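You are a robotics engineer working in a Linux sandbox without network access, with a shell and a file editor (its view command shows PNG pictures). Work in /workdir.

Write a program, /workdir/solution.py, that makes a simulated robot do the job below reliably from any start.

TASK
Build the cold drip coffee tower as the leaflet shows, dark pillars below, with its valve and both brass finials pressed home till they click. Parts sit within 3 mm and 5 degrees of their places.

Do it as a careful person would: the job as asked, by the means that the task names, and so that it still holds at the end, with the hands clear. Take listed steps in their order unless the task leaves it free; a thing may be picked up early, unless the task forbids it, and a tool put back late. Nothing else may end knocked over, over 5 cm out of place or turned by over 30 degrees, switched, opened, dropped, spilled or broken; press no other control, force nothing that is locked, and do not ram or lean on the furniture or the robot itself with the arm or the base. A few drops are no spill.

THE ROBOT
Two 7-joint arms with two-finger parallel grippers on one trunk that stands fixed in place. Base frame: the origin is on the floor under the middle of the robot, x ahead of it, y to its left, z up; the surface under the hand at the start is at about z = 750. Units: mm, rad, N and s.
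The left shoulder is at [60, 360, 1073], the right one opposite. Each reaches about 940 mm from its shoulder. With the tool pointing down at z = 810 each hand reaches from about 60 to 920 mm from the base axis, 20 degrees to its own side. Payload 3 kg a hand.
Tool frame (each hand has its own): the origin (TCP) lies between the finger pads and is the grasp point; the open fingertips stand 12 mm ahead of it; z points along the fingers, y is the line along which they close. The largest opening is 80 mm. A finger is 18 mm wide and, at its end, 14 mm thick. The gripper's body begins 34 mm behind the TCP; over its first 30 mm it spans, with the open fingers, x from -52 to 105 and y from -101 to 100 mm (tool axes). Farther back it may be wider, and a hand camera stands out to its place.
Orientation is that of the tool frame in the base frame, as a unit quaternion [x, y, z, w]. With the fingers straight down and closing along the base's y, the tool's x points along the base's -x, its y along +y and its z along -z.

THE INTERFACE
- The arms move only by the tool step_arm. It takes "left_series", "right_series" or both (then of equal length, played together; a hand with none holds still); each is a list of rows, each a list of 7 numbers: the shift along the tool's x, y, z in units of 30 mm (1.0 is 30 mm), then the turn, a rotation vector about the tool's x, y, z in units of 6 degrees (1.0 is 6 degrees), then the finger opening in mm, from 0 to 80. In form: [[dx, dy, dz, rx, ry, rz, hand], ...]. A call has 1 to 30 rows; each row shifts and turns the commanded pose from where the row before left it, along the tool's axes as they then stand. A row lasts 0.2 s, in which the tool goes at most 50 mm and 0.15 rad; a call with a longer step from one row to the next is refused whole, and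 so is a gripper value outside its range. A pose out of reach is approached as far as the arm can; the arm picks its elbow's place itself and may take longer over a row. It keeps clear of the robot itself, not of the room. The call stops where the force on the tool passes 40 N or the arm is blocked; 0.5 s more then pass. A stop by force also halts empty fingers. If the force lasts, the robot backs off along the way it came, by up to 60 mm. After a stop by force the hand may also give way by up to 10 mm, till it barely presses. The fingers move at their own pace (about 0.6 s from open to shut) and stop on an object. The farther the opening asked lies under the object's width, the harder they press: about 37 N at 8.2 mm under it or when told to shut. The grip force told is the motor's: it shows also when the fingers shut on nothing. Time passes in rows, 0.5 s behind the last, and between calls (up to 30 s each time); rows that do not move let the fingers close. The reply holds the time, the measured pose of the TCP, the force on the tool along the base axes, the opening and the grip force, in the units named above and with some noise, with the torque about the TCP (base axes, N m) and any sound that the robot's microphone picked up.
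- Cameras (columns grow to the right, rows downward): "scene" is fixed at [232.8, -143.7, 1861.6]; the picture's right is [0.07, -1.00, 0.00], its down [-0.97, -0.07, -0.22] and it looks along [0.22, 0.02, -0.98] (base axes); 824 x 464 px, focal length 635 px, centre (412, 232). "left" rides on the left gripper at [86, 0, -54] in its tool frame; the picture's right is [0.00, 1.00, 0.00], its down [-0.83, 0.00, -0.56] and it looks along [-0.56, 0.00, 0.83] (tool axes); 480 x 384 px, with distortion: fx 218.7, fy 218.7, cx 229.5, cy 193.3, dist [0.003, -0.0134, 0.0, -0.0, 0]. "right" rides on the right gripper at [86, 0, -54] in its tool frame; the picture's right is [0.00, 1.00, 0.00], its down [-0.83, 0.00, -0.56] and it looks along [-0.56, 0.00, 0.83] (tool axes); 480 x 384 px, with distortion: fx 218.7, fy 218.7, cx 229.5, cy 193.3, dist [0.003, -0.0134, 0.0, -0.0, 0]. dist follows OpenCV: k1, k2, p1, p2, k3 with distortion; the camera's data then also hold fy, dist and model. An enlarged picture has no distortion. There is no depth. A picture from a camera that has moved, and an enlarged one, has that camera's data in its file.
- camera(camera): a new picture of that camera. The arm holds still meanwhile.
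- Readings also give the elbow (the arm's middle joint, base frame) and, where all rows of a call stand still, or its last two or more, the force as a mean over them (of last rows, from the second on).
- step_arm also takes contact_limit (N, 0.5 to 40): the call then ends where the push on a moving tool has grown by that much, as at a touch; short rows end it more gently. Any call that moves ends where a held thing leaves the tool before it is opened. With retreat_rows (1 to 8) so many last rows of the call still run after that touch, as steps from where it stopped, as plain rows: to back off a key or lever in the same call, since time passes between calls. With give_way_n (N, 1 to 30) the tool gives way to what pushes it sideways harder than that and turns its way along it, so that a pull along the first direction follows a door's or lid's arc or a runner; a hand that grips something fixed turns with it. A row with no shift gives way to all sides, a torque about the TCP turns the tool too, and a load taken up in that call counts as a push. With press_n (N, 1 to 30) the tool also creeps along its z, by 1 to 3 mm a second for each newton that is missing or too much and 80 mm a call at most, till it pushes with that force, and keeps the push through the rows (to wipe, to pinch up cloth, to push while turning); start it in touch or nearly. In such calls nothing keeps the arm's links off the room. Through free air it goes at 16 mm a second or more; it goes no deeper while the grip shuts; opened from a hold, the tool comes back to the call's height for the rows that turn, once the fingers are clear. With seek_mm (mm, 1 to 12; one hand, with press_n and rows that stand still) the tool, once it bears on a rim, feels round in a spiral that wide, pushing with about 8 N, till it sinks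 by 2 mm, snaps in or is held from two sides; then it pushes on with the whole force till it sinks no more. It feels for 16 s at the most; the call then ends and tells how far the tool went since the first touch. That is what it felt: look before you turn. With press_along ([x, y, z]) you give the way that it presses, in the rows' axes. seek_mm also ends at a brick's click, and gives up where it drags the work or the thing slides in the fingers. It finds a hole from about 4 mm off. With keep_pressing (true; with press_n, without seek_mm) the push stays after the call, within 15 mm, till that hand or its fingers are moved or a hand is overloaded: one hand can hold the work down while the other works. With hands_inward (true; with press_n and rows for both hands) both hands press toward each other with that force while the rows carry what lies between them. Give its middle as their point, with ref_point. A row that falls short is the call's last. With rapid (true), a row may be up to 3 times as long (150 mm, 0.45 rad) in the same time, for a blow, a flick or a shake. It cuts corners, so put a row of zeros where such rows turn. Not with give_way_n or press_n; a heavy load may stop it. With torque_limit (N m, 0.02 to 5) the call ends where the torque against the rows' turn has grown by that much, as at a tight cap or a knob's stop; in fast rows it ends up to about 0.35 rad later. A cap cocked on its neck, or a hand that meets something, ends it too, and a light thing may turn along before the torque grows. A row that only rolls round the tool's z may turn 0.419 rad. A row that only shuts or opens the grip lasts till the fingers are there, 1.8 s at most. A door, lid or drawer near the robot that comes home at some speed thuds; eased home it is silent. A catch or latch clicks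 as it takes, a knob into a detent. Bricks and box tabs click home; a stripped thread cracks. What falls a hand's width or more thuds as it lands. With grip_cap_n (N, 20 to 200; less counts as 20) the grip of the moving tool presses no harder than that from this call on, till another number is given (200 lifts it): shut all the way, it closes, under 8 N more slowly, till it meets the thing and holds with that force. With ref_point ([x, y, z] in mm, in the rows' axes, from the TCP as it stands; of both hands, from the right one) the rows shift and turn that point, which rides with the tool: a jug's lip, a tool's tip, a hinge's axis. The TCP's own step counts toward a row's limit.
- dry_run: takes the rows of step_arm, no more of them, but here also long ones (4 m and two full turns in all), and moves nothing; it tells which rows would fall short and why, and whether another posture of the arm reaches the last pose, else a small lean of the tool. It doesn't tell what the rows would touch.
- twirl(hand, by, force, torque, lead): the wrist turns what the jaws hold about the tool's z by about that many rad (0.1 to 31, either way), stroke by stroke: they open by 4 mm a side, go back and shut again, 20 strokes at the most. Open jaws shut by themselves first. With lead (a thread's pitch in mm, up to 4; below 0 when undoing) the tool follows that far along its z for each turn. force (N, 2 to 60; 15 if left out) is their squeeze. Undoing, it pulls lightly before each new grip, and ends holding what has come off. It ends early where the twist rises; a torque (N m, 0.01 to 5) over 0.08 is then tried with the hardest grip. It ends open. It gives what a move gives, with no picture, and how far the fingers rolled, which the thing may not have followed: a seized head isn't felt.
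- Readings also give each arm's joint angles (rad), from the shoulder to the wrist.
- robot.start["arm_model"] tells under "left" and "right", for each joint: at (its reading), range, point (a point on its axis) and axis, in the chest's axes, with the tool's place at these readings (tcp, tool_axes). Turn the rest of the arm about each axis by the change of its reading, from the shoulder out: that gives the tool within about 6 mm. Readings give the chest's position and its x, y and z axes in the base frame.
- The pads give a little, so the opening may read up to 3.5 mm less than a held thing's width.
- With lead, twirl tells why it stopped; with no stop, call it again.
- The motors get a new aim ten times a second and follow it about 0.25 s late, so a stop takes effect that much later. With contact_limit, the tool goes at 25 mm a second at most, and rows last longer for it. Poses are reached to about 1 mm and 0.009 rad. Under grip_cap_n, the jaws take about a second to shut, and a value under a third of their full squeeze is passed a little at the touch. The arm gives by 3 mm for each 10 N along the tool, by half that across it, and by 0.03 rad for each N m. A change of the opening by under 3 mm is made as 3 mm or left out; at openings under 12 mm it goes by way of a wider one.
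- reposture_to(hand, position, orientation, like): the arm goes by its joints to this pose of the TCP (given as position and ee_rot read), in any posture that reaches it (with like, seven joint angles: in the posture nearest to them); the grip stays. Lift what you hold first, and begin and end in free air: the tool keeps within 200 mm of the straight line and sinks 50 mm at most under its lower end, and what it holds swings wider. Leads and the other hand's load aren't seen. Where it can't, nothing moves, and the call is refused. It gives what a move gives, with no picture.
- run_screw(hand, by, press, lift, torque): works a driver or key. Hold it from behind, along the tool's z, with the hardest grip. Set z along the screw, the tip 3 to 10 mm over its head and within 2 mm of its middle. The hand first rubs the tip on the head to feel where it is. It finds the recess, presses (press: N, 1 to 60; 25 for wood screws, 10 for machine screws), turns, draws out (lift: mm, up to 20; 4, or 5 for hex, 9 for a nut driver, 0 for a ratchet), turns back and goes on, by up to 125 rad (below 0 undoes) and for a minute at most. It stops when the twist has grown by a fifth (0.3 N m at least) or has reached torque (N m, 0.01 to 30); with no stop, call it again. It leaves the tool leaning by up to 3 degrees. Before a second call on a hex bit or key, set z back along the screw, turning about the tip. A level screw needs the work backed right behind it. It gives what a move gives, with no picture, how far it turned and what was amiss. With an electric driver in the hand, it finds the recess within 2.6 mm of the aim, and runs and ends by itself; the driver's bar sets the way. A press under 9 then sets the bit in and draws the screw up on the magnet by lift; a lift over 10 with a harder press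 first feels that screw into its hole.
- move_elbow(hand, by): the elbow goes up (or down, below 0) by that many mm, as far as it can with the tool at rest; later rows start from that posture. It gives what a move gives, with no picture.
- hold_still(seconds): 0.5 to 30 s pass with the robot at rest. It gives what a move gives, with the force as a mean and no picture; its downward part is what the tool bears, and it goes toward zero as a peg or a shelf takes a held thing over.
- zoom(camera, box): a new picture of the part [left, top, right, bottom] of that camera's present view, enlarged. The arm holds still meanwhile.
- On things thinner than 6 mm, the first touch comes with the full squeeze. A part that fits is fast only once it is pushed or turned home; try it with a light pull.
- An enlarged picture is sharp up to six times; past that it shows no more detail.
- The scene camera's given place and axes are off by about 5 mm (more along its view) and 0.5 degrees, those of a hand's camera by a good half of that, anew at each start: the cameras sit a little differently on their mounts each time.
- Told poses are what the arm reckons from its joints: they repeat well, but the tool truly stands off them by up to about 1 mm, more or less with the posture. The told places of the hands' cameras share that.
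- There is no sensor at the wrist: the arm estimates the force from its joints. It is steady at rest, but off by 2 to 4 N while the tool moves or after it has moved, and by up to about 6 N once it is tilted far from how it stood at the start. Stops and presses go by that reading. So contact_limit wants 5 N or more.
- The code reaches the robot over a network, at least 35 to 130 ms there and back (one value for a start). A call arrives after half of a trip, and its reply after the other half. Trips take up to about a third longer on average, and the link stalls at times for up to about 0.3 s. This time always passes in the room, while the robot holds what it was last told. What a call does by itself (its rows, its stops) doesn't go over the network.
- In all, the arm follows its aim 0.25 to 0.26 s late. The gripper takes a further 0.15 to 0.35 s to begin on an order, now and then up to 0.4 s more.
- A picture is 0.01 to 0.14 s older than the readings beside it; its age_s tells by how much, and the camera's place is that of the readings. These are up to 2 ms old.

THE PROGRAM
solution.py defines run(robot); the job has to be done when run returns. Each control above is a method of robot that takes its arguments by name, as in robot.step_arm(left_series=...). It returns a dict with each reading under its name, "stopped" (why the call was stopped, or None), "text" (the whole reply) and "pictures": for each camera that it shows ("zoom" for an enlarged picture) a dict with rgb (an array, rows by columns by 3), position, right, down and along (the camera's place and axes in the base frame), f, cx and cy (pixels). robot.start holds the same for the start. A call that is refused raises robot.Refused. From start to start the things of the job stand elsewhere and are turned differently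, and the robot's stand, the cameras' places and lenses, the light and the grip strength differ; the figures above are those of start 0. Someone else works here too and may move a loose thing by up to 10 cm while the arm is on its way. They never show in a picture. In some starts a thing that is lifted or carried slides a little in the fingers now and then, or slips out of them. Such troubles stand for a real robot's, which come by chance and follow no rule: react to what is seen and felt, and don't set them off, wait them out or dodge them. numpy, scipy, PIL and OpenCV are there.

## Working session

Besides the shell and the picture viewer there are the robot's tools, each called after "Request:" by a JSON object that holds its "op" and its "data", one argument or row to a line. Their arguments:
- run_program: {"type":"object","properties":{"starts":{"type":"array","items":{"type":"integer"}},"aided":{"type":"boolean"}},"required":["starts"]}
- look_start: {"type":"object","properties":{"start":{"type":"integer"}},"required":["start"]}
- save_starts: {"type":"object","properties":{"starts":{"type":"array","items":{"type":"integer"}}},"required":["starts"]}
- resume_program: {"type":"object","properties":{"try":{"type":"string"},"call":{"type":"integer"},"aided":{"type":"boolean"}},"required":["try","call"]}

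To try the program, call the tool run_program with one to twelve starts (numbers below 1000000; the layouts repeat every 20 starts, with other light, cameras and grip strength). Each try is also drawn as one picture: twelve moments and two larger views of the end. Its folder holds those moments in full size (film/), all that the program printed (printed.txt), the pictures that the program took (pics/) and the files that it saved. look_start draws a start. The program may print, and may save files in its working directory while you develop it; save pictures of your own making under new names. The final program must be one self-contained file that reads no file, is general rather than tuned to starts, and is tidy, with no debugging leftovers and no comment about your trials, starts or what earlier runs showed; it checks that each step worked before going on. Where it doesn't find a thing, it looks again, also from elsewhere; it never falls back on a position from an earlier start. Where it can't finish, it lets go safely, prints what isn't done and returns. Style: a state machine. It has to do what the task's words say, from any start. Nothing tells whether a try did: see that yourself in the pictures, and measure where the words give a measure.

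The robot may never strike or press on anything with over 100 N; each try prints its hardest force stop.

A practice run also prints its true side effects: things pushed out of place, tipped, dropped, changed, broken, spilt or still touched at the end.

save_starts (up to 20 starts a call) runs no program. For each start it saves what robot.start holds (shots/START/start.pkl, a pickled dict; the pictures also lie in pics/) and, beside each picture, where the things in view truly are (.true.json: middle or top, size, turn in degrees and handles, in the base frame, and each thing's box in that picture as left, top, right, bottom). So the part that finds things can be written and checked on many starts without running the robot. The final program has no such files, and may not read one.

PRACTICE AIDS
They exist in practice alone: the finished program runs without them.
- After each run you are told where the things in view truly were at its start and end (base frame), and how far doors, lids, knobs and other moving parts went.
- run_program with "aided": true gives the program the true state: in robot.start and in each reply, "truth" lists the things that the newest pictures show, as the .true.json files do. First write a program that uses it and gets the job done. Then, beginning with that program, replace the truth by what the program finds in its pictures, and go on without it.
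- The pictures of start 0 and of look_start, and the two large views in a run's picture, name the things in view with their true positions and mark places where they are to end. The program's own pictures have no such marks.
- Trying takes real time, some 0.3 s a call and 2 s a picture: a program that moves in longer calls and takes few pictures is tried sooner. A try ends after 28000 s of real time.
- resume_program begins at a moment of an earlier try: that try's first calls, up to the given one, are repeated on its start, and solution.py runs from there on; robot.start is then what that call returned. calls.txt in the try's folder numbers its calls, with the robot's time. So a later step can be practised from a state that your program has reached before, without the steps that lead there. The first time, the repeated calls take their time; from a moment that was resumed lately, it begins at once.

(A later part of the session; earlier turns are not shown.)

View /workdir/v/sc0.png

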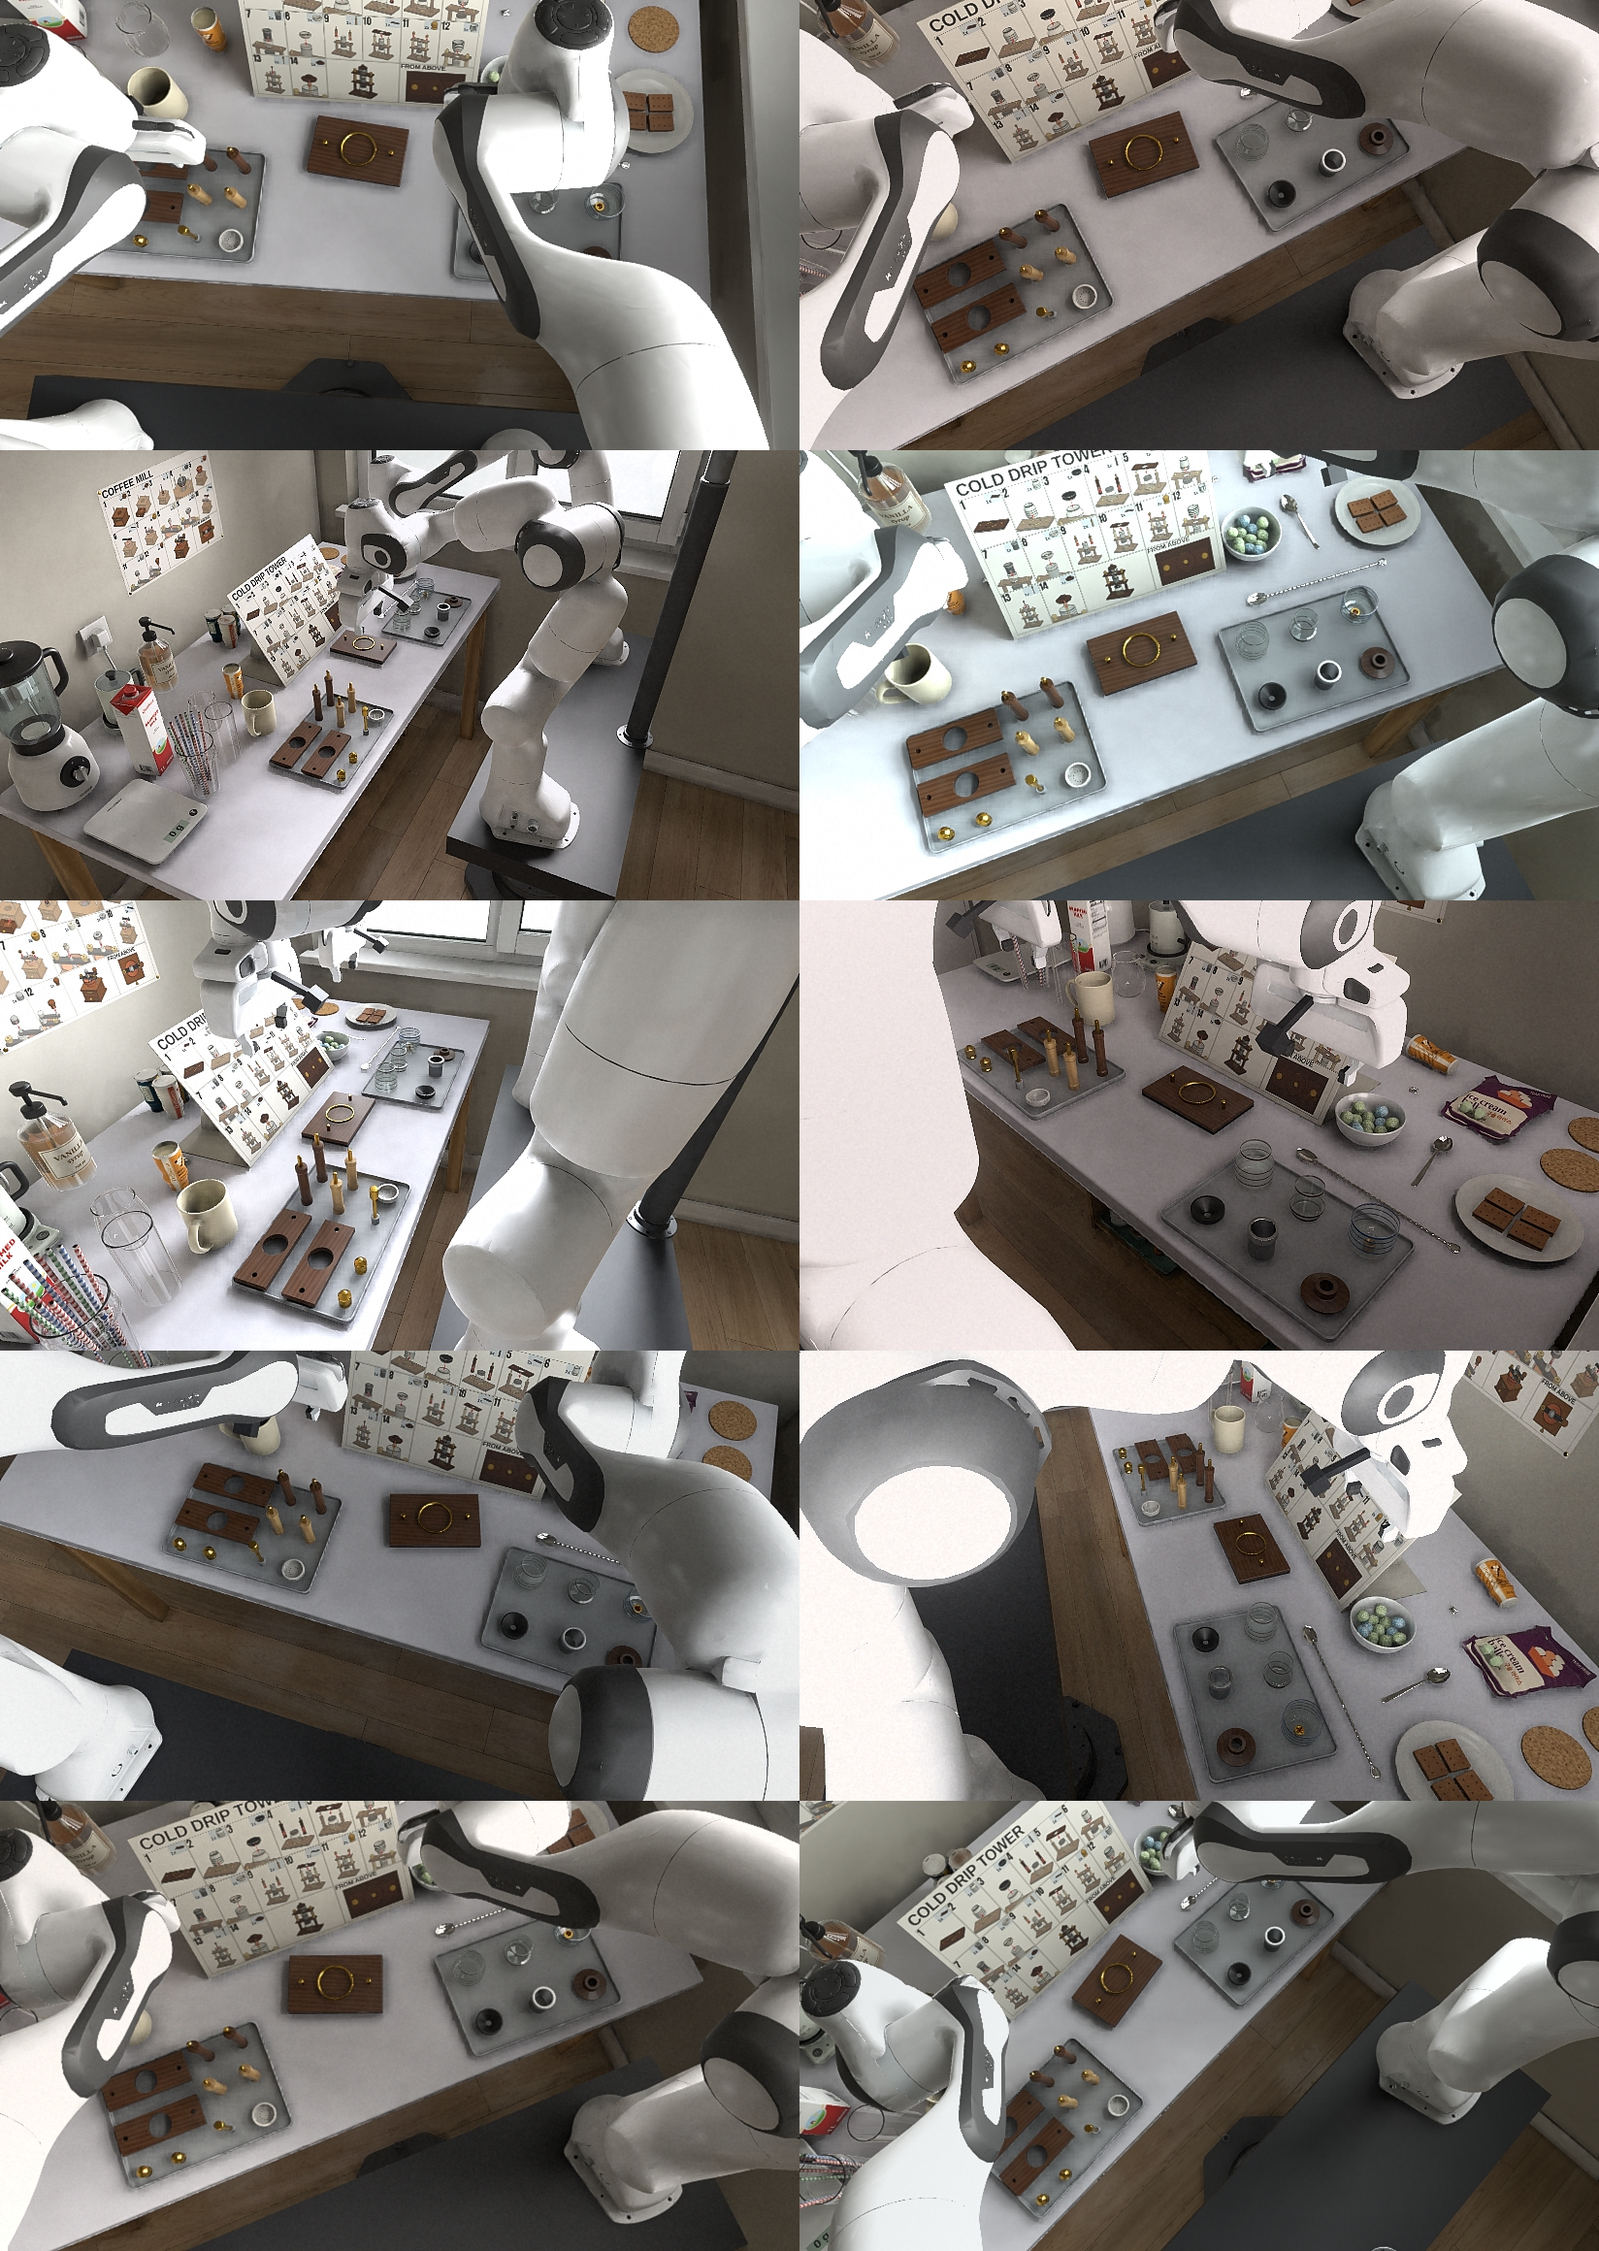

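```bash
cd /workdir; cat > tab.py <<'E'
import json,pickle,numpy as np
for s in range(20):
    d=pickle.load(open(f'shots/{s}/start.pkl','rb'))
    T=json.load(open(f'shots/{s}/pics/000_scene.true.json'))['things']
    print(s,d['left_position'],d['right_position'],d['chest position'],[round(float(d['pictures'][c]['f'])) for c in ('scene','left','right')], len(T))
    print('   ',' '.join('%s(%d,%d,%d|%d)'%(t['name'].split()[-1][:4],*t['centre'],t['yaw']) for t in T))
    if s<3: print([ (t['name'],t['size']) for t in T])
E
python3 tab.py
python3 -c "
import pickle
for s in range(20):
    d=pickle.load(open(f'shots/{s}/start.pkl','rb'))
    for c in ('left','right'):
        p=d['pictures'][c]; print(s,c,(p['position']-d[c+'_position']).round(1),p['along'],p['f'],p['cx'],p['cy'],p['dist'],p['rgb'].shape)
"
```

```text
0 [473.1, 214.9, 1079.8] [540.8, -283.0, 1080.7] [-0.2, -0.0, 1073.0] [635, 219, 219] 16
    foot(611,-44,766|-96) deck(561,345,766|-91) deck(477,346,766|-91) pill(563,228,812|-91) pill(562,165,812|-91) pill(497,230,802|-91) pill(496,166,802|-91) spre(422,171,762|-91) cara(539,-288,786|-92) catc(435,-284,762|-92) cyli(535,-388,782|-92) filt(431,-384,778|-92) tank(531,-492,785|-92) cove(427,-488,765|-92) fini(412,397,767|-91) fini(411,335,767|-91)
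[('drip tower foot', [176.0, 112.0, 32.0]), ('tower deck', [152.0, 57.0, 10.0]), ('tower deck', [152.0, 57.0, 10.0]), ('long dark pillar', [22.0, 22.0, 116.0]), ('long dark pillar', [22.0, 22.0, 116.0]), ('short pale pillar', [22.0, 22.0, 96.0]), ('short pale pillar', [22.0, 22.0, 96.0]), ('white drip spreader', [42.0, 42.0, 16.0]), ('glass carafe', [58.0, 58.0, 64.0]), ('black drip catcher', [50.0, 50.0, 16.0]), ('glass brew cylinder', [50.0, 50.0, 56.0]), ('steel coffee filter', [42.0, 42.0, 49.0]), ('glass water tank', [62.0, 62.0, 62.0]), ('wooden tank cover', [62.0, 62.0, 23.0]), ('brass finial', [21.0, 21.0, 27.0]), ('brass finial', [21.0, 21.0, 27.0])]
1 [540.7, 182.2, 1084.2] [539.7, -272.3, 1024.6] [-0.2, 0.0, 1073.0] [637, 219, 219] 16
    foot(511,-105,766|-98) deck(463,278,766|-90) deck(379,278,766|-90) pill(467,162,812|-90) pill(467,98,812|-90) pill(401,162,802|-90) pill(401,98,802|-90) spre(327,102,762|-90) cara(432,-284,786|-87) catc(328,-289,762|-87) cyli(437,-383,782|-87) filt(333,-389,778|-87) tank(442,-487,785|-87) cove(338,-492,765|-87) fini(313,328,767|-90) fini(313,266,767|-90)
[('drip tower foot', [176.0, 112.0, 32.0]), ('tower deck', [152.0, 57.0, 10.0]), ('tower deck', [152.0, 57.0, 10.0]), ('long dark pillar', [22.0, 22.0, 116.0]), ('long dark pillar', [22.0, 22.0, 116.0]), ('short pale pillar', [22.0, 22.0, 96.0]), ('short pale pillar', [22.0, 22.0, 96.0]), ('white drip spreader', [42.0, 42.0, 16.0]), ('glass carafe', [58.0, 58.0, 64.0]), ('black drip catcher', [50.0, 50.0, 16.0]), ('glass brew cylinder', [50.0, 50.0, 56.0]), ('steel coffee filter', [42.0, 42.0, 49.0]), ('glass water tank', [62.0, 62.0, 62.0]), ('wooden tank cover', [62.0, 62.0, 23.0]), ('brass finial', [21.0, 21.0, 27.0]), ('brass finial', [21.0, 21.0, 27.0])]
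2 [473.2, 237.5, 1069.4] [660.5, -227.8, 993.0] [0.1, -0.1, 1073.0] [637, 219, 219] 16
    foot(649,-49,766|2) deck(599,406,766|-89) deck(515,404,766|-89) pill(606,290,812|-89) pill(607,226,812|-89) pill(540,288,802|-89) pill(541,224,802|-89) spre(467,227,762|-89) cara(590,-199,786|-88) catc(486,-202,762|-88) cyli(593,-299,782|-88) filt(489,-302,778|-88) tank(595,-403,785|-88) cove(491,-406,765|-88) fini(448,452,767|-89) fini(449,390,767|-89)
[('drip tower foot', [176.0, 112.0, 32.0]), ('tower deck', [152.0, 57.0, 10.0]), ('tower deck', [152.0, 57.0, 10.0]), ('long dark pillar', [22.0, 22.0, 116.0]), ('long dark pillar', [22.0, 22.0, 116.0]), ('short pale pillar', [22.0, 22.0, 96.0]), ('short pale pillar', [22.0, 22.0, 96.0]), ('white drip spreader', [42.0, 42.0, 16.0]), ('glass carafe', [58.0, 58.0, 64.0]), ('black drip catcher', [50.0, 50.0, 16.0]), ('glass brew cylinder', [50.0, 50.0, 56.0]), ('steel coffee filter', [42.0, 42.0, 49.0]), ('glass water tank', [62.0, 62.0, 62.0]), ('wooden tank cover', [62.0, 62.0, 23.0]), ('brass finial', [21.0, 21.0, 27.0]), ('brass finial', [21.0, 21.0, 27.0])]
3 [536.8, 253.5, 1049.8] [582.9, -344.8, 1055.2] [-0.0, 0.1, 1073.0] [637, 219, 219] 16
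    foot(500,-45,766|-90) deck(456,304,766|-89) deck(372,303,766|-89) pill(461,188,812|-89) pill(462,124,812|-89) pill(395,188,802|-89) pill(396,124,802|-89) spre(322,127,762|-89) cara(440,-236,786|-92) catc(336,-232,762|-92) cyli(436,-336,782|-92) filt(332,-332,778|-92) tank(433,-440,785|-92) cove(329,-436,765|-92) fini(305,353,767|-89) fini(306,291,767|-89)
4 [504.7, 118.6, 1076.0] [570.6, -337.2, 1016.9] [0.0, 0.1, 1073.0] [469, 219, 219] 16
    foot(500,-95,766|-90) deck(453,280,766|-91) deck(369,282,766|-91) pill(455,164,812|-91) pill(453,100,812|-91) pill(389,165,802|-91) pill(387,101,802|-91) spre(313,107,762|-91) cara(440,-251,786|-90) catc(336,-251,762|-90) cyli(440,-351,782|-90) filt(336,-351,778|-90) tank(440,-455,785|-90) cove(336,-455,765|-90) fini(304,333,767|-91) fini(303,271,767|-91)
5 [499.6, 240.1, 1014.1] [592.7, -282.7, 997.6] [0.1, 0.0, 1073.0] [632, 219, 219] 16
    foot(663,0,766|-87) deck(594,371,766|-91) deck(510,372,766|-91) pill(596,255,812|-91) pill(594,191,812|-91) pill(530,256,802|-91) pill(528,192,802|-91) spre(454,197,762|-91) cara(576,-211,786|-89) catc(472,-214,762|-89) cyli(578,-311,782|-89) filt(474,-314,778|-89) tank(580,-415,785|-89) cove(476,-418,765|-89) fini(445,424,767|-91) fini(444,362,767|-91)
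6 [554.8, 173.9, 1082.1] [620.8, -270.4, 1024.6] [0.1, 0.0, 1073.1] [603, 219, 219] 16
    foot(602,-66,766|-73) deck(554,335,766|-90) deck(470,335,766|-90) pill(559,219,812|-90) pill(559,155,812|-90) pill(493,219,802|-90) pill(493,155,802|-90) spre(419,158,762|-90) cara(541,-266,786|-92) catc(437,-263,762|-92) cyli(538,-366,782|-92) filt(434,-363,778|-92) tank(535,-470,785|-92) cove(431,-467,765|-92) fini(404,384,767|-90) fini(404,322,767|-90)
7 [473.6, 283.6, 1076.2] [644.7, -210.6, 1088.6] [0.1, -0.1, 1073.3] [516, 219, 219] 16
    foot(600,55,766|-90) deck(551,410,766|-88) deck(467,407,766|-88) pill(559,295,812|-88) pill(562,231,812|-88) pill(493,292,802|-88) pill(496,228,802|-88) spre(422,229,762|-88) cara(542,-153,786|-93) catc(438,-147,762|-93) cyli(536,-253,782|-93) filt(432,-247,778|-93) tank(530,-357,785|-93) cove(426,-351,765|-93) fini(399,455,767|-88) fini(402,393,767|-88)
8 [579.6, 271.6, 1028.6] [551.6, -250.1, 1014.9] [-0.2, 0.0, 1072.9] [637, 219, 219] 16
    foot(506,-2,766|-112) deck(463,378,766|-90) deck(379,378,766|-90) pill(467,262,812|-90) pill(467,198,812|-90) pill(401,262,802|-90) pill(401,198,802|-90) spre(327,202,762|-90) cara(434,-239,786|-92) catc(330,-236,762|-92) cyli(431,-339,782|-92) filt(327,-336,778|-92) tank(428,-443,785|-92) cove(324,-440,765|-92) fini(313,428,767|-90) fini(313,366,767|-90)
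9 [645.6, 234.3, 995.9] [553.9, -277.7, 1058.5] [-0.0, -0.1, 1073.0] [540, 219, 219] 16
    foot(612,-51,766|-81) deck(547,313,766|-87) deck(463,309,766|-87) pill(556,197,812|-87) pill(559,133,812|-87) pill(490,194,802|-87) pill(493,130,802|-87) spre(419,131,762|-87) cara(537,-242,786|-92) catc(433,-238,762|-92) cyli(534,-342,782|-92) filt(430,-338,778|-92) tank(530,-446,785|-92) cove(426,-442,765|-92) fini(395,356,767|-87) fini(397,294,767|-87)
10 [481.8, 229.7, 1064.9] [522.8, -159.1, 1097.7] [0.1, 0.1, 1072.9] [637, 219, 219] 16
    foot(658,-1,766|-95) deck(606,368,766|-91) deck(522,369,766|-91) pill(608,252,812|-91) pill(607,188,812|-91) pill(542,253,802|-91) pill(541,189,802|-91) spre(467,194,762|-91) cara(575,-241,786|-88) catc(471,-246,762|-88) cyli(579,-341,782|-88) filt(475,-346,778|-88) tank(583,-445,785|-88) cove(479,-450,765|-88) fini(456,420,767|-91) fini(455,358,767|-91)
11 [547.5, 415.7, 1017.6] [612.5, -23.4, 1063.2] [-0.1, -0.1, 1072.9] [633, 219, 219] 16
    foot(506,96,766|-89) deck(463,478,766|-90) deck(379,478,766|-90) pill(467,362,812|-90) pill(467,298,812|-90) pill(401,362,802|-90) pill(401,298,802|-90) spre(327,302,762|-90) cara(436,-85,786|-90) catc(332,-86,762|-90) cyli(437,-185,782|-90) filt(333,-186,778|-90) tank(437,-289,785|-90) cove(333,-290,765|-90) fini(313,528,767|-90) fini(313,466,767|-90)
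12 [580.6, 275.7, 1099.7] [624.9, -301.9, 1091.1] [-0.1, 0.1, 1073.0] [637, 219, 219] 16
    foot(711,-49,766|-104) deck(644,325,766|-87) deck(560,320,766|-87) pill(654,209,812|-87) pill(658,145,812|-87) pill(588,205,802|-87) pill(592,142,802|-87) spre(518,141,762|-87) cara(635,-235,786|-91) catc(531,-233,762|-91) cyli(634,-335,782|-91) filt(530,-333,778|-91) tank(632,-439,785|-91) cove(528,-437,765|-91) fini(491,366,767|-87) fini(495,304,767|-87)
13 [519.0, 229.7, 1007.7] [582.2, -278.8, 1070.8] [0.2, 0.0, 1072.9] [564, 219, 219] 16
    foot(550,5,766|-90) deck(506,341,766|-94) deck(422,346,766|-94) pill(503,225,812|-94) pill(499,161,812|-94) pill(437,229,802|-94) pill(433,165,802|-94) spre(359,174,762|-94) cara(497,-200,786|-90) catc(393,-200,762|-90) cyli(497,-300,782|-90) filt(393,-300,778|-90) tank(497,-404,785|-90) cove(393,-404,765|-90) fini(359,400,767|-94) fini(355,338,767|-94)
14 [616.3, 261.3, 1088.3] [483.9, -192.2, 1077.3] [-0.1, 0.0, 1072.9] [637, 219, 219] 16
    foot(645,4,766|-93) deck(596,351,766|-86) deck(512,346,766|-86) pill(608,236,812|-86) pill(612,172,812|-86) pill(542,231,802|-86) pill(546,167,802|-86) spre(472,167,762|-86) cara(585,-200,786|-91) catc(481,-197,762|-91) cyli(583,-300,782|-91) filt(479,-297,778|-91) tank(580,-404,785|-91) cove(476,-401,765|-91) fini(443,391,767|-86) fini(447,329,767|-86)
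15 [487.9, 317.2, 1077.8] [592.6, -123.8, 1048.6] [0.0, -0.1, 1073.0] [637, 219, 219] 16
    foot(500,55,766|-90) deck(445,439,766|-88) deck(361,437,766|-88) pill(453,324,812|-88) pill(455,260,812|-88) pill(387,322,802|-88) pill(389,258,802|-88) spre(315,259,762|-88) cara(435,-125,786|-90) catc(331,-126,762|-90) cyli(435,-225,782|-90) filt(331,-226,778|-90) tank(436,-329,785|-90) cove(332,-330,765|-90) fini(294,485,767|-88) fini(296,423,767|-88)
16 [547.7, 350.2, 1082.4] [644.8, -249.6, 1005.5] [-0.1, 0.0, 1073.1] [637, 219, 219] 16
    foot(550,5,766|-90) deck(507,413,766|-92) deck(423,416,766|-92) pill(506,297,812|-92) pill(504,233,812|-92) pill(440,300,802|-92) pill(438,236,802|-92) spre(364,242,762|-92) cara(489,-235,786|-91) catc(385,-233,762|-91) cyli(487,-335,782|-91) filt(383,-333,778|-91) tank(485,-439,785|-91) cove(381,-436,765|-91) fini(358,469,767|-92) fini(356,407,767|-92)
17 [539.5, 410.0, 1029.0] [570.3, -134.1, 1051.5] [-0.0, -0.0, 1073.1] [637, 219, 219] 16
    foot(508,49,766|-108) deck(463,428,766|-90) deck(379,428,766|-90) pill(467,312,812|-90) pill(467,248,812|-90) pill(401,312,802|-90) pill(401,248,802|-90) spre(327,252,762|-90) cara(432,-142,786|-91) catc(328,-139,762|-91) cyli(429,-242,782|-91) filt(325,-239,778|-91) tank(426,-346,785|-91) cove(322,-343,765|-91) fini(313,478,767|-90) fini(313,416,767|-90)
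18 [505.9, 408.3, 1008.1] [407.0, -49.6, 1052.3] [0.1, -0.1, 1072.9] [558, 219, 219] 16
    foot(601,100,766|-96) deck(550,480,766|-92) deck(466,483,766|-92) pill(550,364,812|-92) pill(548,300,812|-92) pill(484,366,802|-92) pill(482,302,802|-92) spre(408,309,762|-92) cara(529,-81,786|-90) catc(425,-80,762|-90) cyli(528,-181,782|-90) filt(424,-180,778|-90) tank(527,-285,785|-90) cove(423,-284,765|-90) fini(402,535,767|-92) fini(400,473,767|-92)
19 [664.1, 161.7, 1083.2] [469.0, -300.1, 1043.5] [0.2, 0.0, 1073.0] [493, 219, 219] 16
    foot(496,-99,766|-86) deck(463,278,766|-90) deck(379,278,766|-90) pill(467,162,812|-90) pill(467,98,812|-90) pill(401,162,802|-90) pill(401,98,802|-90) spre(327,102,762|-90) cara(444,-263,786|-89) catc(340,-264,762|-89) cyli(445,-362,782|-89) filt(341,-364,778|-89) tank(446,-466,785|-89) cove(342,-468,765|-89) fini(313,328,767|-90) fini(313,266,767|-90)
0 left [-85.8   0.3  55.3] [ 5.614e-01 -2.000e-04 -8.276e-01] 218.7 229.5 193.3 [ 0.003  -0.0134  0.     -0.      0.    ] (384, 480, 3)
0 right [-85.9  -0.6  54.4] [ 5.611e-01  4.000e-04 -8.278e-01] 218.7 229.5 193.3 [ 0.003  -0.0134  0.     -0.      0.    ] (384, 480, 3)
1 left [-86.2  -0.3  54.9] [ 5.632e-01  2.000e-04 -8.263e-01] 218.7 229.5 193.3 [ 0.003  -0.0134  0.     -0.      0.    ] (384, 480, 3)
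1 right [-86.4   0.1  54.4] [ 5.628e-01  8.000e-04 -8.266e-01] 218.7 229.5 193.3 [ 0.003  -0.0134  0.     -0.      0.    ] (384, 480, 3)
2 left [-85.9   0.2  55.1] [ 5.630e-01 -3.000e-04 -8.265e-01] 218.7 229.5 193.3 [ 0.003  -0.0134  0.     -0.      0.    ] (384, 480, 3)
2 right [-86.5  -0.4  54.2] [ 5.630e-01  1.000e-04 -8.265e-01] 218.7 229.5 193.3 [ 0.003  -0.0134  0.     -0.      0.    ] (384, 480, 3)
3 left [-86.4  -0.1  55.1] [ 0.5623 -0.0009 -0.8269] 218.7 229.5 193.3 [ 0.003  -0.0134  0.     -0.      0.    ] (384, 480, 3)
3 right [-86.1   0.4  54.3] [ 5.621e-01 -4.000e-04 -8.270e-01] 218.7 229.5 193.3 [ 0.003  -0.0134  0.     -0.      0.    ] (384, 480, 3)
4 left [-86.1   0.6  54.9] [ 5.611e-01  3.000e-04 -8.277e-01] 218.7 229.5 193.3 [ 0.003  -0.0134  0.     -0.      0.    ] (384, 480, 3)
4 right [-85.1   0.1  54. ] [ 5.607e-01 -8.000e-04 -8.280e-01] 218.7 229.5 193.3 [ 0.003  -0.0134  0.     -0.      0.    ] (384, 480, 3)
5 left [-86.7  -0.1  55. ] [ 5.631e-01  6.000e-04 -8.264e-01] 218.7 229.5 193.3 [ 0.003  -0.0134  0.     -0.      0.    ] (384, 480, 3)
5 right [-86.3   0.2  54.4] [ 5.619e-01  1.000e-04 -8.272e-01] 218.7 229.5 193.3 [ 0.003  -0.0134  0.     -0.      0.    ] (384, 480, 3)
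6 left [-86.5  -0.3  55. ] [ 0.5606 -0.001  -0.8281] 218.7 229.5 193.3 [ 0.003  -0.0134  0.     -0.      0.    ] (384, 480, 3)
6 right [-86.9   0.3  53.6] [ 0.5608 -0.0013 -0.8279] 218.7 229.5 193.3 [ 0.003  -0.0134  0.     -0.      0.    ] (384, 480, 3)
7 left [-86.6   0.4  55.1] [ 5.626e-01 -8.000e-04 -8.267e-01] 218.7 229.5 193.3 [ 0.003  -0.0134  0.     -0.      0.    ] (384, 480, 3)
7 right [-85.6   0.2  54.3] [ 0.5626 -0.0009 -0.8268] 218.7 229.5 193.3 [ 0.003  -0.0134  0.     -0.      0.    ] (384, 480, 3)
8 left [-86.5  -0.7  55. ] [ 0.5626  0.003  -0.8267] 218.7 229.5 193.3 [ 0.003  -0.0134  0.     -0.      0.    ] (384, 480, 3)
8 right [-86.6   0.5  54.3] [ 0.5626  0.0022 -0.8268] 218.7 229.5 193.3 [ 0.003  -0.0134  0.     -0.      0.    ] (384, 480, 3)
9 left [-85.9  -0.3  54.7] [ 5.615e-01  2.000e-04 -8.275e-01] 218.7 229.5 193.3 [ 0.003  -0.0134  0.     -0.      0.    ] (384, 480, 3)
9 right [-86.5  -0.4  54.2] [ 5.616e-01  5.000e-04 -8.275e-01] 218.7 229.5 193.3 [ 0.003  -0.0134  0.     -0.      0.    ] (384, 480, 3)
10 left [-86.4  -0.4  54.9] [ 0.5623 -0.0013 -0.8269] 218.7 229.5 193.3 [ 0.003  -0.0134  0.     -0.      0.    ] (384, 480, 3)
10 right [-86.2  -0.2  54.2] [ 5.617e-01 -1.000e-04 -8.273e-01] 218.7 229.5 193.3 [ 0.003  -0.0134  0.     -0.      0.    ] (384, 480, 3)
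11 left [-87.   -0.2  55.3] [ 5.638e-01 -6.000e-04 -8.260e-01] 218.7 229.5 193.3 [ 0.003  -0.0134  0.     -0.      0.    ] (384, 480, 3)
11 right [-86.1   0.5  54.3] [ 5.639e-01 -5.000e-04 -8.259e-01] 218.7 229.5 193.3 [ 0.003  -0.0134  0.     -0.      0.    ] (384, 480, 3)
12 left [-86.1  -0.3  55. ] [ 5.623e-01 -3.000e-04 -8.270e-01] 218.7 229.5 193.3 [ 0.003  -0.0134  0.     -0.      0.    ] (384, 480, 3)
12 right [-86.6   0.2  53.8] [ 5.629e-01 -8.000e-04 -8.265e-01] 218.7 229.5 193.3 [ 0.003  -0.0134  0.     -0.      0.    ] (384, 480, 3)
13 left [-85.6   0.3  55. ] [ 0.5621 -0.0009 -0.8271] 218.7 229.5 193.3 [ 0.003  -0.0134  0.     -0.      0.    ] (384, 480, 3)
13 right [-86.1  -0.4  54.2] [ 5.630e-01 -5.000e-04 -8.265e-01] 218.7 229.5 193.3 [ 0.003  -0.0134  0.     -0.      0.    ] (384, 480, 3)
14 left [-86.3  -0.5  54.8] [ 5.631e-01 -7.000e-04 -8.265e-01] 218.7 229.5 193.3 [ 0.003  -0.0134  0.     -0.      0.    ] (384, 480, 3)
14 right [-86.5   0.   54.4] [ 5.625e-01 -3.000e-04 -8.268e-01] 218.7 229.5 193.3 [ 0.003  -0.0134  0.     -0.      0.    ] (384, 480, 3)
15 left [-86.6  -0.5  55. ] [ 5.632e-01  1.000e-04 -8.263e-01] 218.7 229.5 193.3 [ 0.003  -0.0134  0.     -0.      0.    ] (384, 480, 3)
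15 right [-86.7   0.3  54.3] [ 5.630e-01  4.000e-04 -8.265e-01] 218.7 229.5 193.3 [ 0.003  -0.0134  0.     -0.      0.    ] (384, 480, 3)
16 left [-86.7   0.1  54.6] [ 5.632e-01 -5.000e-04 -8.263e-01] 218.7 229.5 193.3 [ 0.003  -0.0134  0.     -0.      0.    ] (384, 480, 3)
16 right [-86.1   0.4  54. ] [ 5.625e-01  2.000e-04 -8.268e-01] 218.7 229.5 193.3 [ 0.003  -0.0134  0.     -0.      0.    ] (384, 480, 3)
17 left [-86.4   0.8  55. ] [ 5.626e-01 -6.000e-04 -8.267e-01] 218.7 229.5 193.3 [ 0.003  -0.0134  0.     -0.      0.    ] (384, 480, 3)
17 right [-86.    0.   54.2] [ 5.630e-01  6.000e-04 -8.265e-01] 218.7 229.5 193.3 [ 0.003  -0.0134  0.     -0.      0.    ] (384, 480, 3)
18 left [-86.9  -0.1  54.9] [ 0.5607 -0.0009 -0.828 ] 218.7 229.5 193.3 [ 0.003  -0.0134  0.     -0.      0.    ] (384, 480, 3)
18 right [-86.3   0.1  54.2] [ 0.5609  0.001  -0.8279] 218.7 229.5 193.3 [ 0.003  -0.0134  0.     -0.      0.    ] (384, 480, 3)
19 left [-87.1   0.   55. ] [ 0.5637  0.002  -0.826 ] 218.7 229.5 193.3 [ 0.003  -0.0134  0.     -0.      0.    ] (384, 480, 3)
19 right [-85.9   0.4  54.3] [ 0.563   0.002  -0.8265] 218.7 229.5 193.3 [ 0.003  -0.0134  0.     -0.      0.    ] (384, 480, 3)
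```

```bash
cd /workdir; python3 -c "
from PIL import Image
for c in ('left','right'):
  W=Image.new('RGB',(480*4,384*5))
  for i in range(20):
    W.paste(Image.open(f'shots/{i}/pics/000_{c}.png'),((i%4)*480,(i//4)*384))
  W.save(f'v/{c}.png')
"
```

```text
(no output)
```

View /workdir/v/left.png

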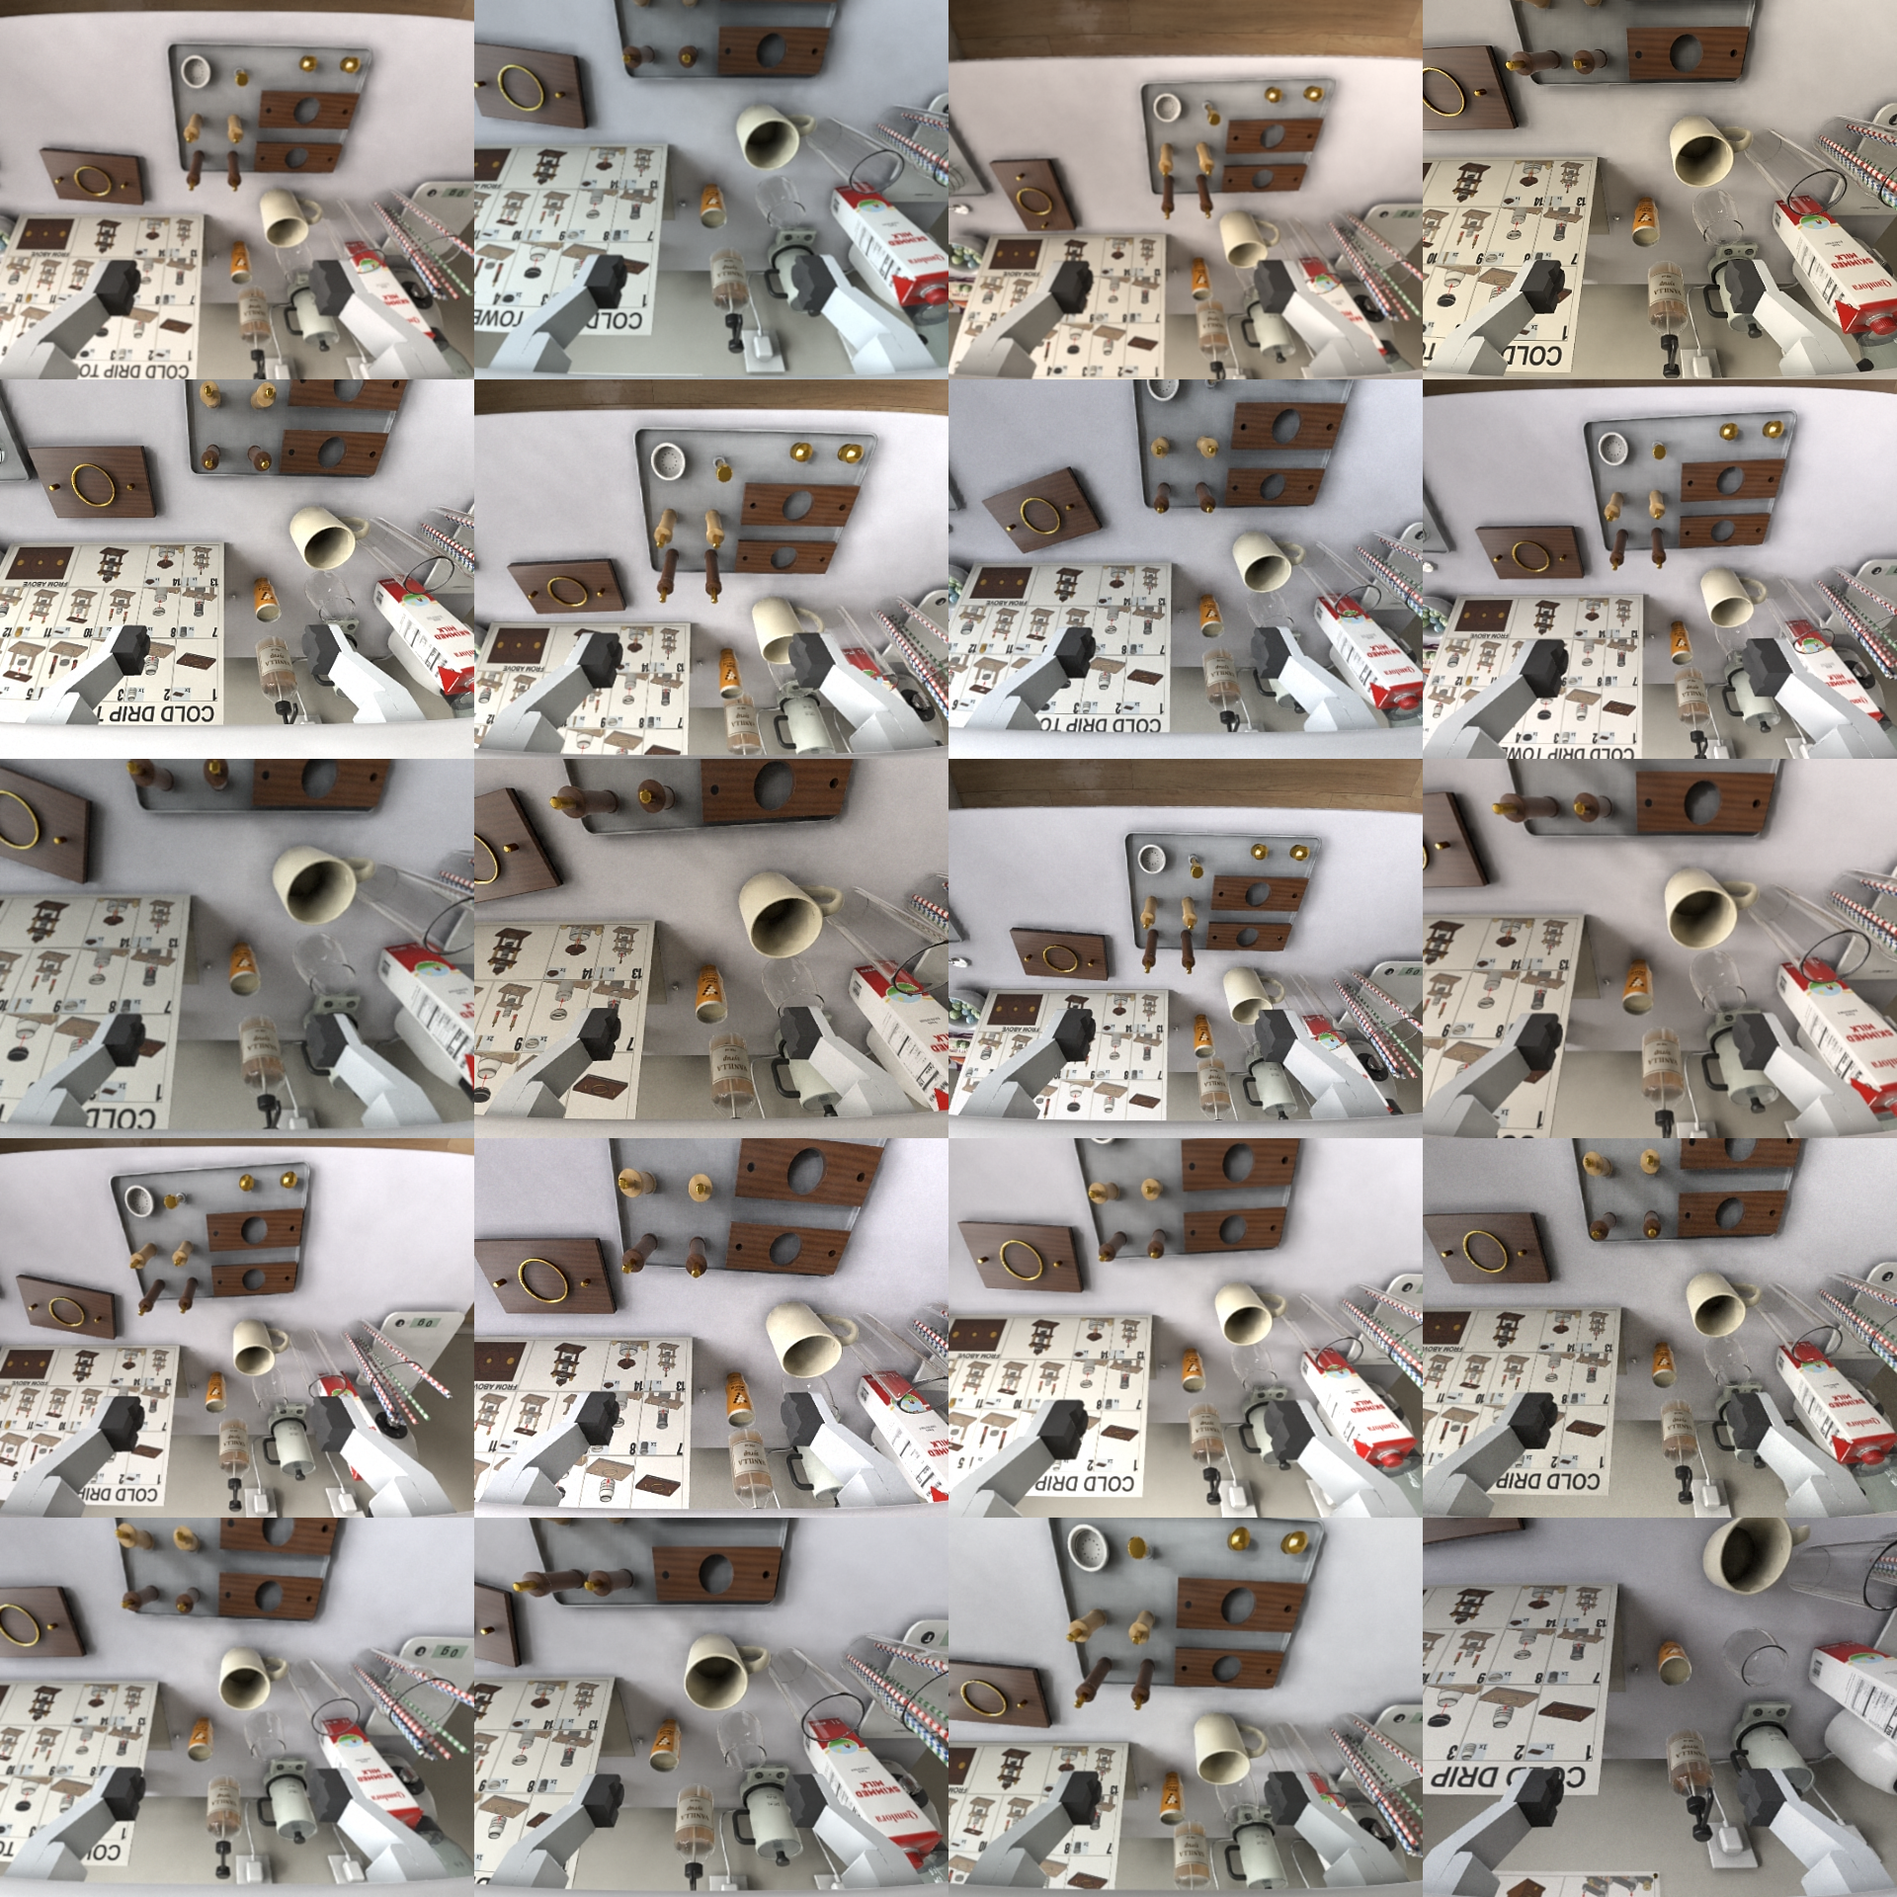

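```bash
cd /workdir; cat > xlib.py <<'E'
import numpy as np, cv2, pickle
from scipy.spatial.transform import Rotation as Rot
DOWN=Rot.from_quat([0,1,0,0])
def ori(yaw=0,pitch=0,roll=0):
    return Rot.from_euler('z',yaw,degrees=True)*Rot.from_euler('y',pitch,degrees=True)*Rot.from_euler('x',roll,degrees=True)*DOWN
class X:
    def __init__(s,robot):
        s.r=robot; s.last=robot.start; s.w={h:min(80,robot.start[h+'_width']) for h in('left','right')}; s.n=0; s.truth=robot.start.get('truth')
    def pose(s,h): return np.array(s.last[h+'_position'],float),Rot.from_quat(s.last[h+'_ee_rot'])
    def up(s,r):
        if 'left_position' in r: s.last=r
        if r.get('truth'): s.truth=r['truth']
        return r
    def rows(s,h,p,R=None,w=None,v=45,n=None):
        p0,R0=s.pose(h); p=np.array(p,float)
        if R is None:R=R0
        if w is not None: s.w[h]=w
        rv=(R0.inv()*R).as_rotvec()
        n=n or max(1,int(np.ceil(np.linalg.norm(p-p0)/v)),int(np.ceil(np.linalg.norm(rv)/0.14)))
        out=[];Rc=R0
        for i in range(n):
            out.append([*map(float,Rc.inv().apply((p-p0)/n)/30),*map(float,np.degrees(rv/n)/6),float(s.w[h])]); Rc=Rc*Rot.from_rotvec(rv/n)
        return out
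    def move(s,h,p,R=None,w=None,v=45,n=None,**k):
        rows=s.rows(h,p,R,w,v,n)
        for i in range(0,len(rows),30):
            r=s.up(s.r.step_arm(**{h+'_series':rows[i:i+30]},**k))
            if r['stopped']: print('STOP',r['stopped']);break
        return r
    def grip(s,h,w,**k):
        s.w[h]=w
        return s.up(s.r.step_arm(**{h+'_series':[[0,0,0,0,0,0,w]]},**k))
    def save(s,name,pic,h=None):
        d=dict(pic); 
        if h in('left','right'): d['tcp']=s.last[h+'_position']; d['quat']=s.last[h+'_ee_rot']
        cv2.imwrite(name+'.png',pic['rgb'][...,::-1]); pickle.dump(d,open(name+'.pkl','wb'))
    def cam(s,h,name):
        r=s.up(s.r.camera(camera=h)); s.save(name,r['pictures'][h],h); return r['pictures'][h]
    def zoom(s,h,box,name):
        r=s.up(s.r.zoom(camera=h,box=[int(b) for b in box])); s.save(name,r['pictures']['zoom'],h); return r['pictures']['zoom']
    def thing(s,name):
        T=s.truth['things'] if isinstance(s.truth,dict) else s.truth
        return [t for t in T if name in t['name']]
def proj(c,P):
    d=np.array(P,float)-c['position']; z=d@c['along']
    return np.stack([c['cx']+c['f']*(d@c['right'])/z,c['cy']+c['f']*(d@c['down'])/z],-1)
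E
cat xlib.py > solution.py; cat >> solution.py <<'E'
def run(robot):
    x=X(robot)
    print(robot.start.get('truth'))
    r=x.move('right',[450,-420,1080])
    print(r['text'], r.keys(), r['pictures'].keys())
    x.move('left',[620,-30,1040],ori(0,-20))
    c=x.cam('left','leaf')
    for i in range(3):
        for j in range(2):
            z=x.zoom('left',[90+i*95,40+j*110,90+i*95+120,40+j*110+125],f'leaf{i}{j}')
    print({k:(v if k!='rgb' else v.shape) for k,v in z.items()})
    print(x.last['text'])
E
```

```text
(no output)
```

Request:
{"op": "run_program", "data": {
  "starts": [0],
  "aided": true
}}

```text
start 0: the program ran to its end; ended at 5 s after 9 calls; force stops 0; side effects: none; picture: runs/003_start0/film.png
truly, at the start (base frame, mm): drip tower foot middle [611.0, -44.0, 766.0], turned -96.0 degrees; tower deck middle [561.0, 345.0, 766.0], turned -91.0 degrees; tower deck middle [477.0, 346.0, 766.0], turned -91.0 degrees; long dark pillar middle [563.0, 228.0, 812.0], turned -91.0 degrees; long dark pillar middle [562.0, 165.0, 812.0], turned -91.0 degrees; short pale pillar middle [497.0, 230.0, 802.0], turned -91.0 degrees; short pale pillar middle [496.0, 166.0, 802.0], turned -91.0 degrees; white drip spreader middle [422.0, 171.0, 762.0], turned -91.0 degrees; glass carafe middle [539.0, -288.0, 786.0], turned -92.0 degrees; black drip catcher middle [435.0, -284.0, 762.0], turned -92.0 degrees; glass brew cylinder middle [535.0, -388.0, 782.0], turned -92.0 degrees; steel coffee filter middle [431.0, -384.0, 778.0], turned -92.0 degrees; glass water tank middle [531.0, -492.0, 785.0], turned -92.0 degrees; wooden tank cover middle [427.0, -488.0, 765.0], turned -92.0 degrees; brass finial middle [412.0, 397.0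, 767.0], turned -91.0 degrees; brass finial middle [411.0, 335.0, 767.0], turned -91.0 degrees
truly, at the end (base frame, mm): drip tower foot middle [611.0, -44.0, 766.0], turned -96.0 degrees; tower deck middle [561.0, 345.0, 766.0], turned -91.0 degrees; tower deck middle [477.0, 346.0, 766.0], turned -91.0 degrees; long dark pillar middle [563.0, 228.0, 812.0], turned -91.0 degrees; long dark pillar middle [562.0, 165.0, 812.0], turned -91.0 degrees; short pale pillar middle [497.0, 230.0, 802.0], turned -91.0 degrees; white drip spreader middle [422.0, 171.0, 762.0], turned -91.0 degrees; glass carafe middle [539.0, -288.0, 786.0], turned -92.0 degrees; black drip catcher middle [435.0, -284.0, 762.0], turned -92.0 degrees; glass brew cylinder middle [535.0, -388.0, 782.0], turned -92.0 degrees; steel coffee filter middle [431.0, -384.0, 778.0], turned -92.0 degrees; glass water tank middle [531.0, -492.0, 785.0], turned -92.0 degrees; wooden tank cover middle [427.0, -488.0, 765.0], turned -92.0 degrees; tower leaflet middle [805.0, -45.0, 883.0], turned -90.0 degrees; right tower tray middle [483.0, -386.0, 756.0], turned -92.0 degrees; bar spoon middle [625.0, -410.0, 754.0], turned 88.0 degrees
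{'name': 'brass finial', 'centre': [412.0, 397.0, 767.0], 'size': [21.0, 21.0, 27.0], 'yaw': -91.0, 'tilt': 0, 'foot_top_z': [754.0, 781.0]}, {'name': 'brass finial', 'centre': [411.0, 335.0, 767.0], 'size': [21.0, 21.0, 27.0], 'yaw': -91.0, 'tilt': 0, 'foot_top_z': [754.0, 781.0]}]
t: 1.4
left_position: [473.3, 215.1, 1079.6]
left_ee_rot: [0.0, 1.0, 0.0, -0.001]
left_force: [-0.5, 0.6, -0.4]
left_ft_torque: [-0.01, -0.06, -0.15]
left_width: 80.0
left_grasp_force: 0.0
left_joint angles: [0.182, -0.34, 0.145, 2.407, 0.056, 1.073, 0.291]
left_elbow: [29.9, 352.9, 1398.0]
right_position: [449.7, -420.1, 1079.8]
right_ee_rot: [0.0, 1.0, 0.002, 0.001]
right_force: [1.7, 0.7, 0.6]
right_ft_torque: [-0.05, 0.2, 0.02]
right_width: 80.0
right_grasp_force: 0.0
right_joint angles: [-0.051, -0.482, -0.096, 2.531, -0.047, 1.089, -0.115]
right_elbow: [-13.9, -364.1, 1390.8]
right joints allow a turn about the tool's z of: [3.142, -4.363]
chest position: [-0.1, 0.2, 1073.0]
chest axes: [[1.0, -0.0001, -0.0001], [0.0001, 1.0, -0.0001], [0.0001, 0.0001, 1.0]] dict_keys(['stopped', 'text', 't', 'left_position', 'left_ee_rot', 'left_force', 'left_ft_torque', 'left_width', 'left_grasp_force', 'left_joint angles', 'left_elbow', 'right_position', 'right_ee_rot', 'right_force', 'right_ft_torque', 'right_width', 'right_grasp_force', 'right_joint angles', 'right_elbow', "right joints allow a turn about the tool's z of", 'chest position', 'chest axes', 'truth', 'pictures']) dict_keys([])
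{'position': array([ 521.1,  -29.3, 1063.4]), 'right': array([-0.0059,  1.    ,  0.0016]), 'down': array([0.5867, 0.0023, 0.8098]), 'along': array([ 0.8098,  0.0057, -0.5868]), 'f': 668.7, 'cx': -99.2, 'cy': 132.7, 'age_s': 0.089, 'rgb': (384, 480, 3)}
t: 4.1
left_position: [619.8, -28.8, 1040.9]
left_ee_rot: [-0.002, 0.985, 0.001, 0.173]
left_force: [0.3, 1.6, -1.2]
left_ft_torque: [-0.1, -0.04, 0.02]
left_width: 80.0
left_grasp_force: 0.0
left_joint angles: [0.356, 0.316, 0.312, 1.822, -0.438, 0.782, 0.922]
left_elbow: [213.0, 276.1, 1348.9]
right_position: [450.2, -419.9, 1080.1]
right_ee_rot: [0.0, 1.0, 0.0, -0.001]
right_force: [0.4, -0.2, -1.1]
right_ft_torque: [0.04, 0.05, 0.03]
right_width: 80.0
right_grasp_force: 0.0
right_joint angles: [-0.051, -0.478, -0.094, 2.529, -0.049, 1.091, -0.112]
right_elbow: [-13.1, -364.1, 1391.1]
left joints allow a turn about the tool's z of: [4.887, -1.222]
chest position: [-0.2, -0.0, 1073.0]
chest axes: [[1.0, 0.0, 0.0], [0.0, 1.0, 0.0], [0.0, 0.0, 1.0]]
```

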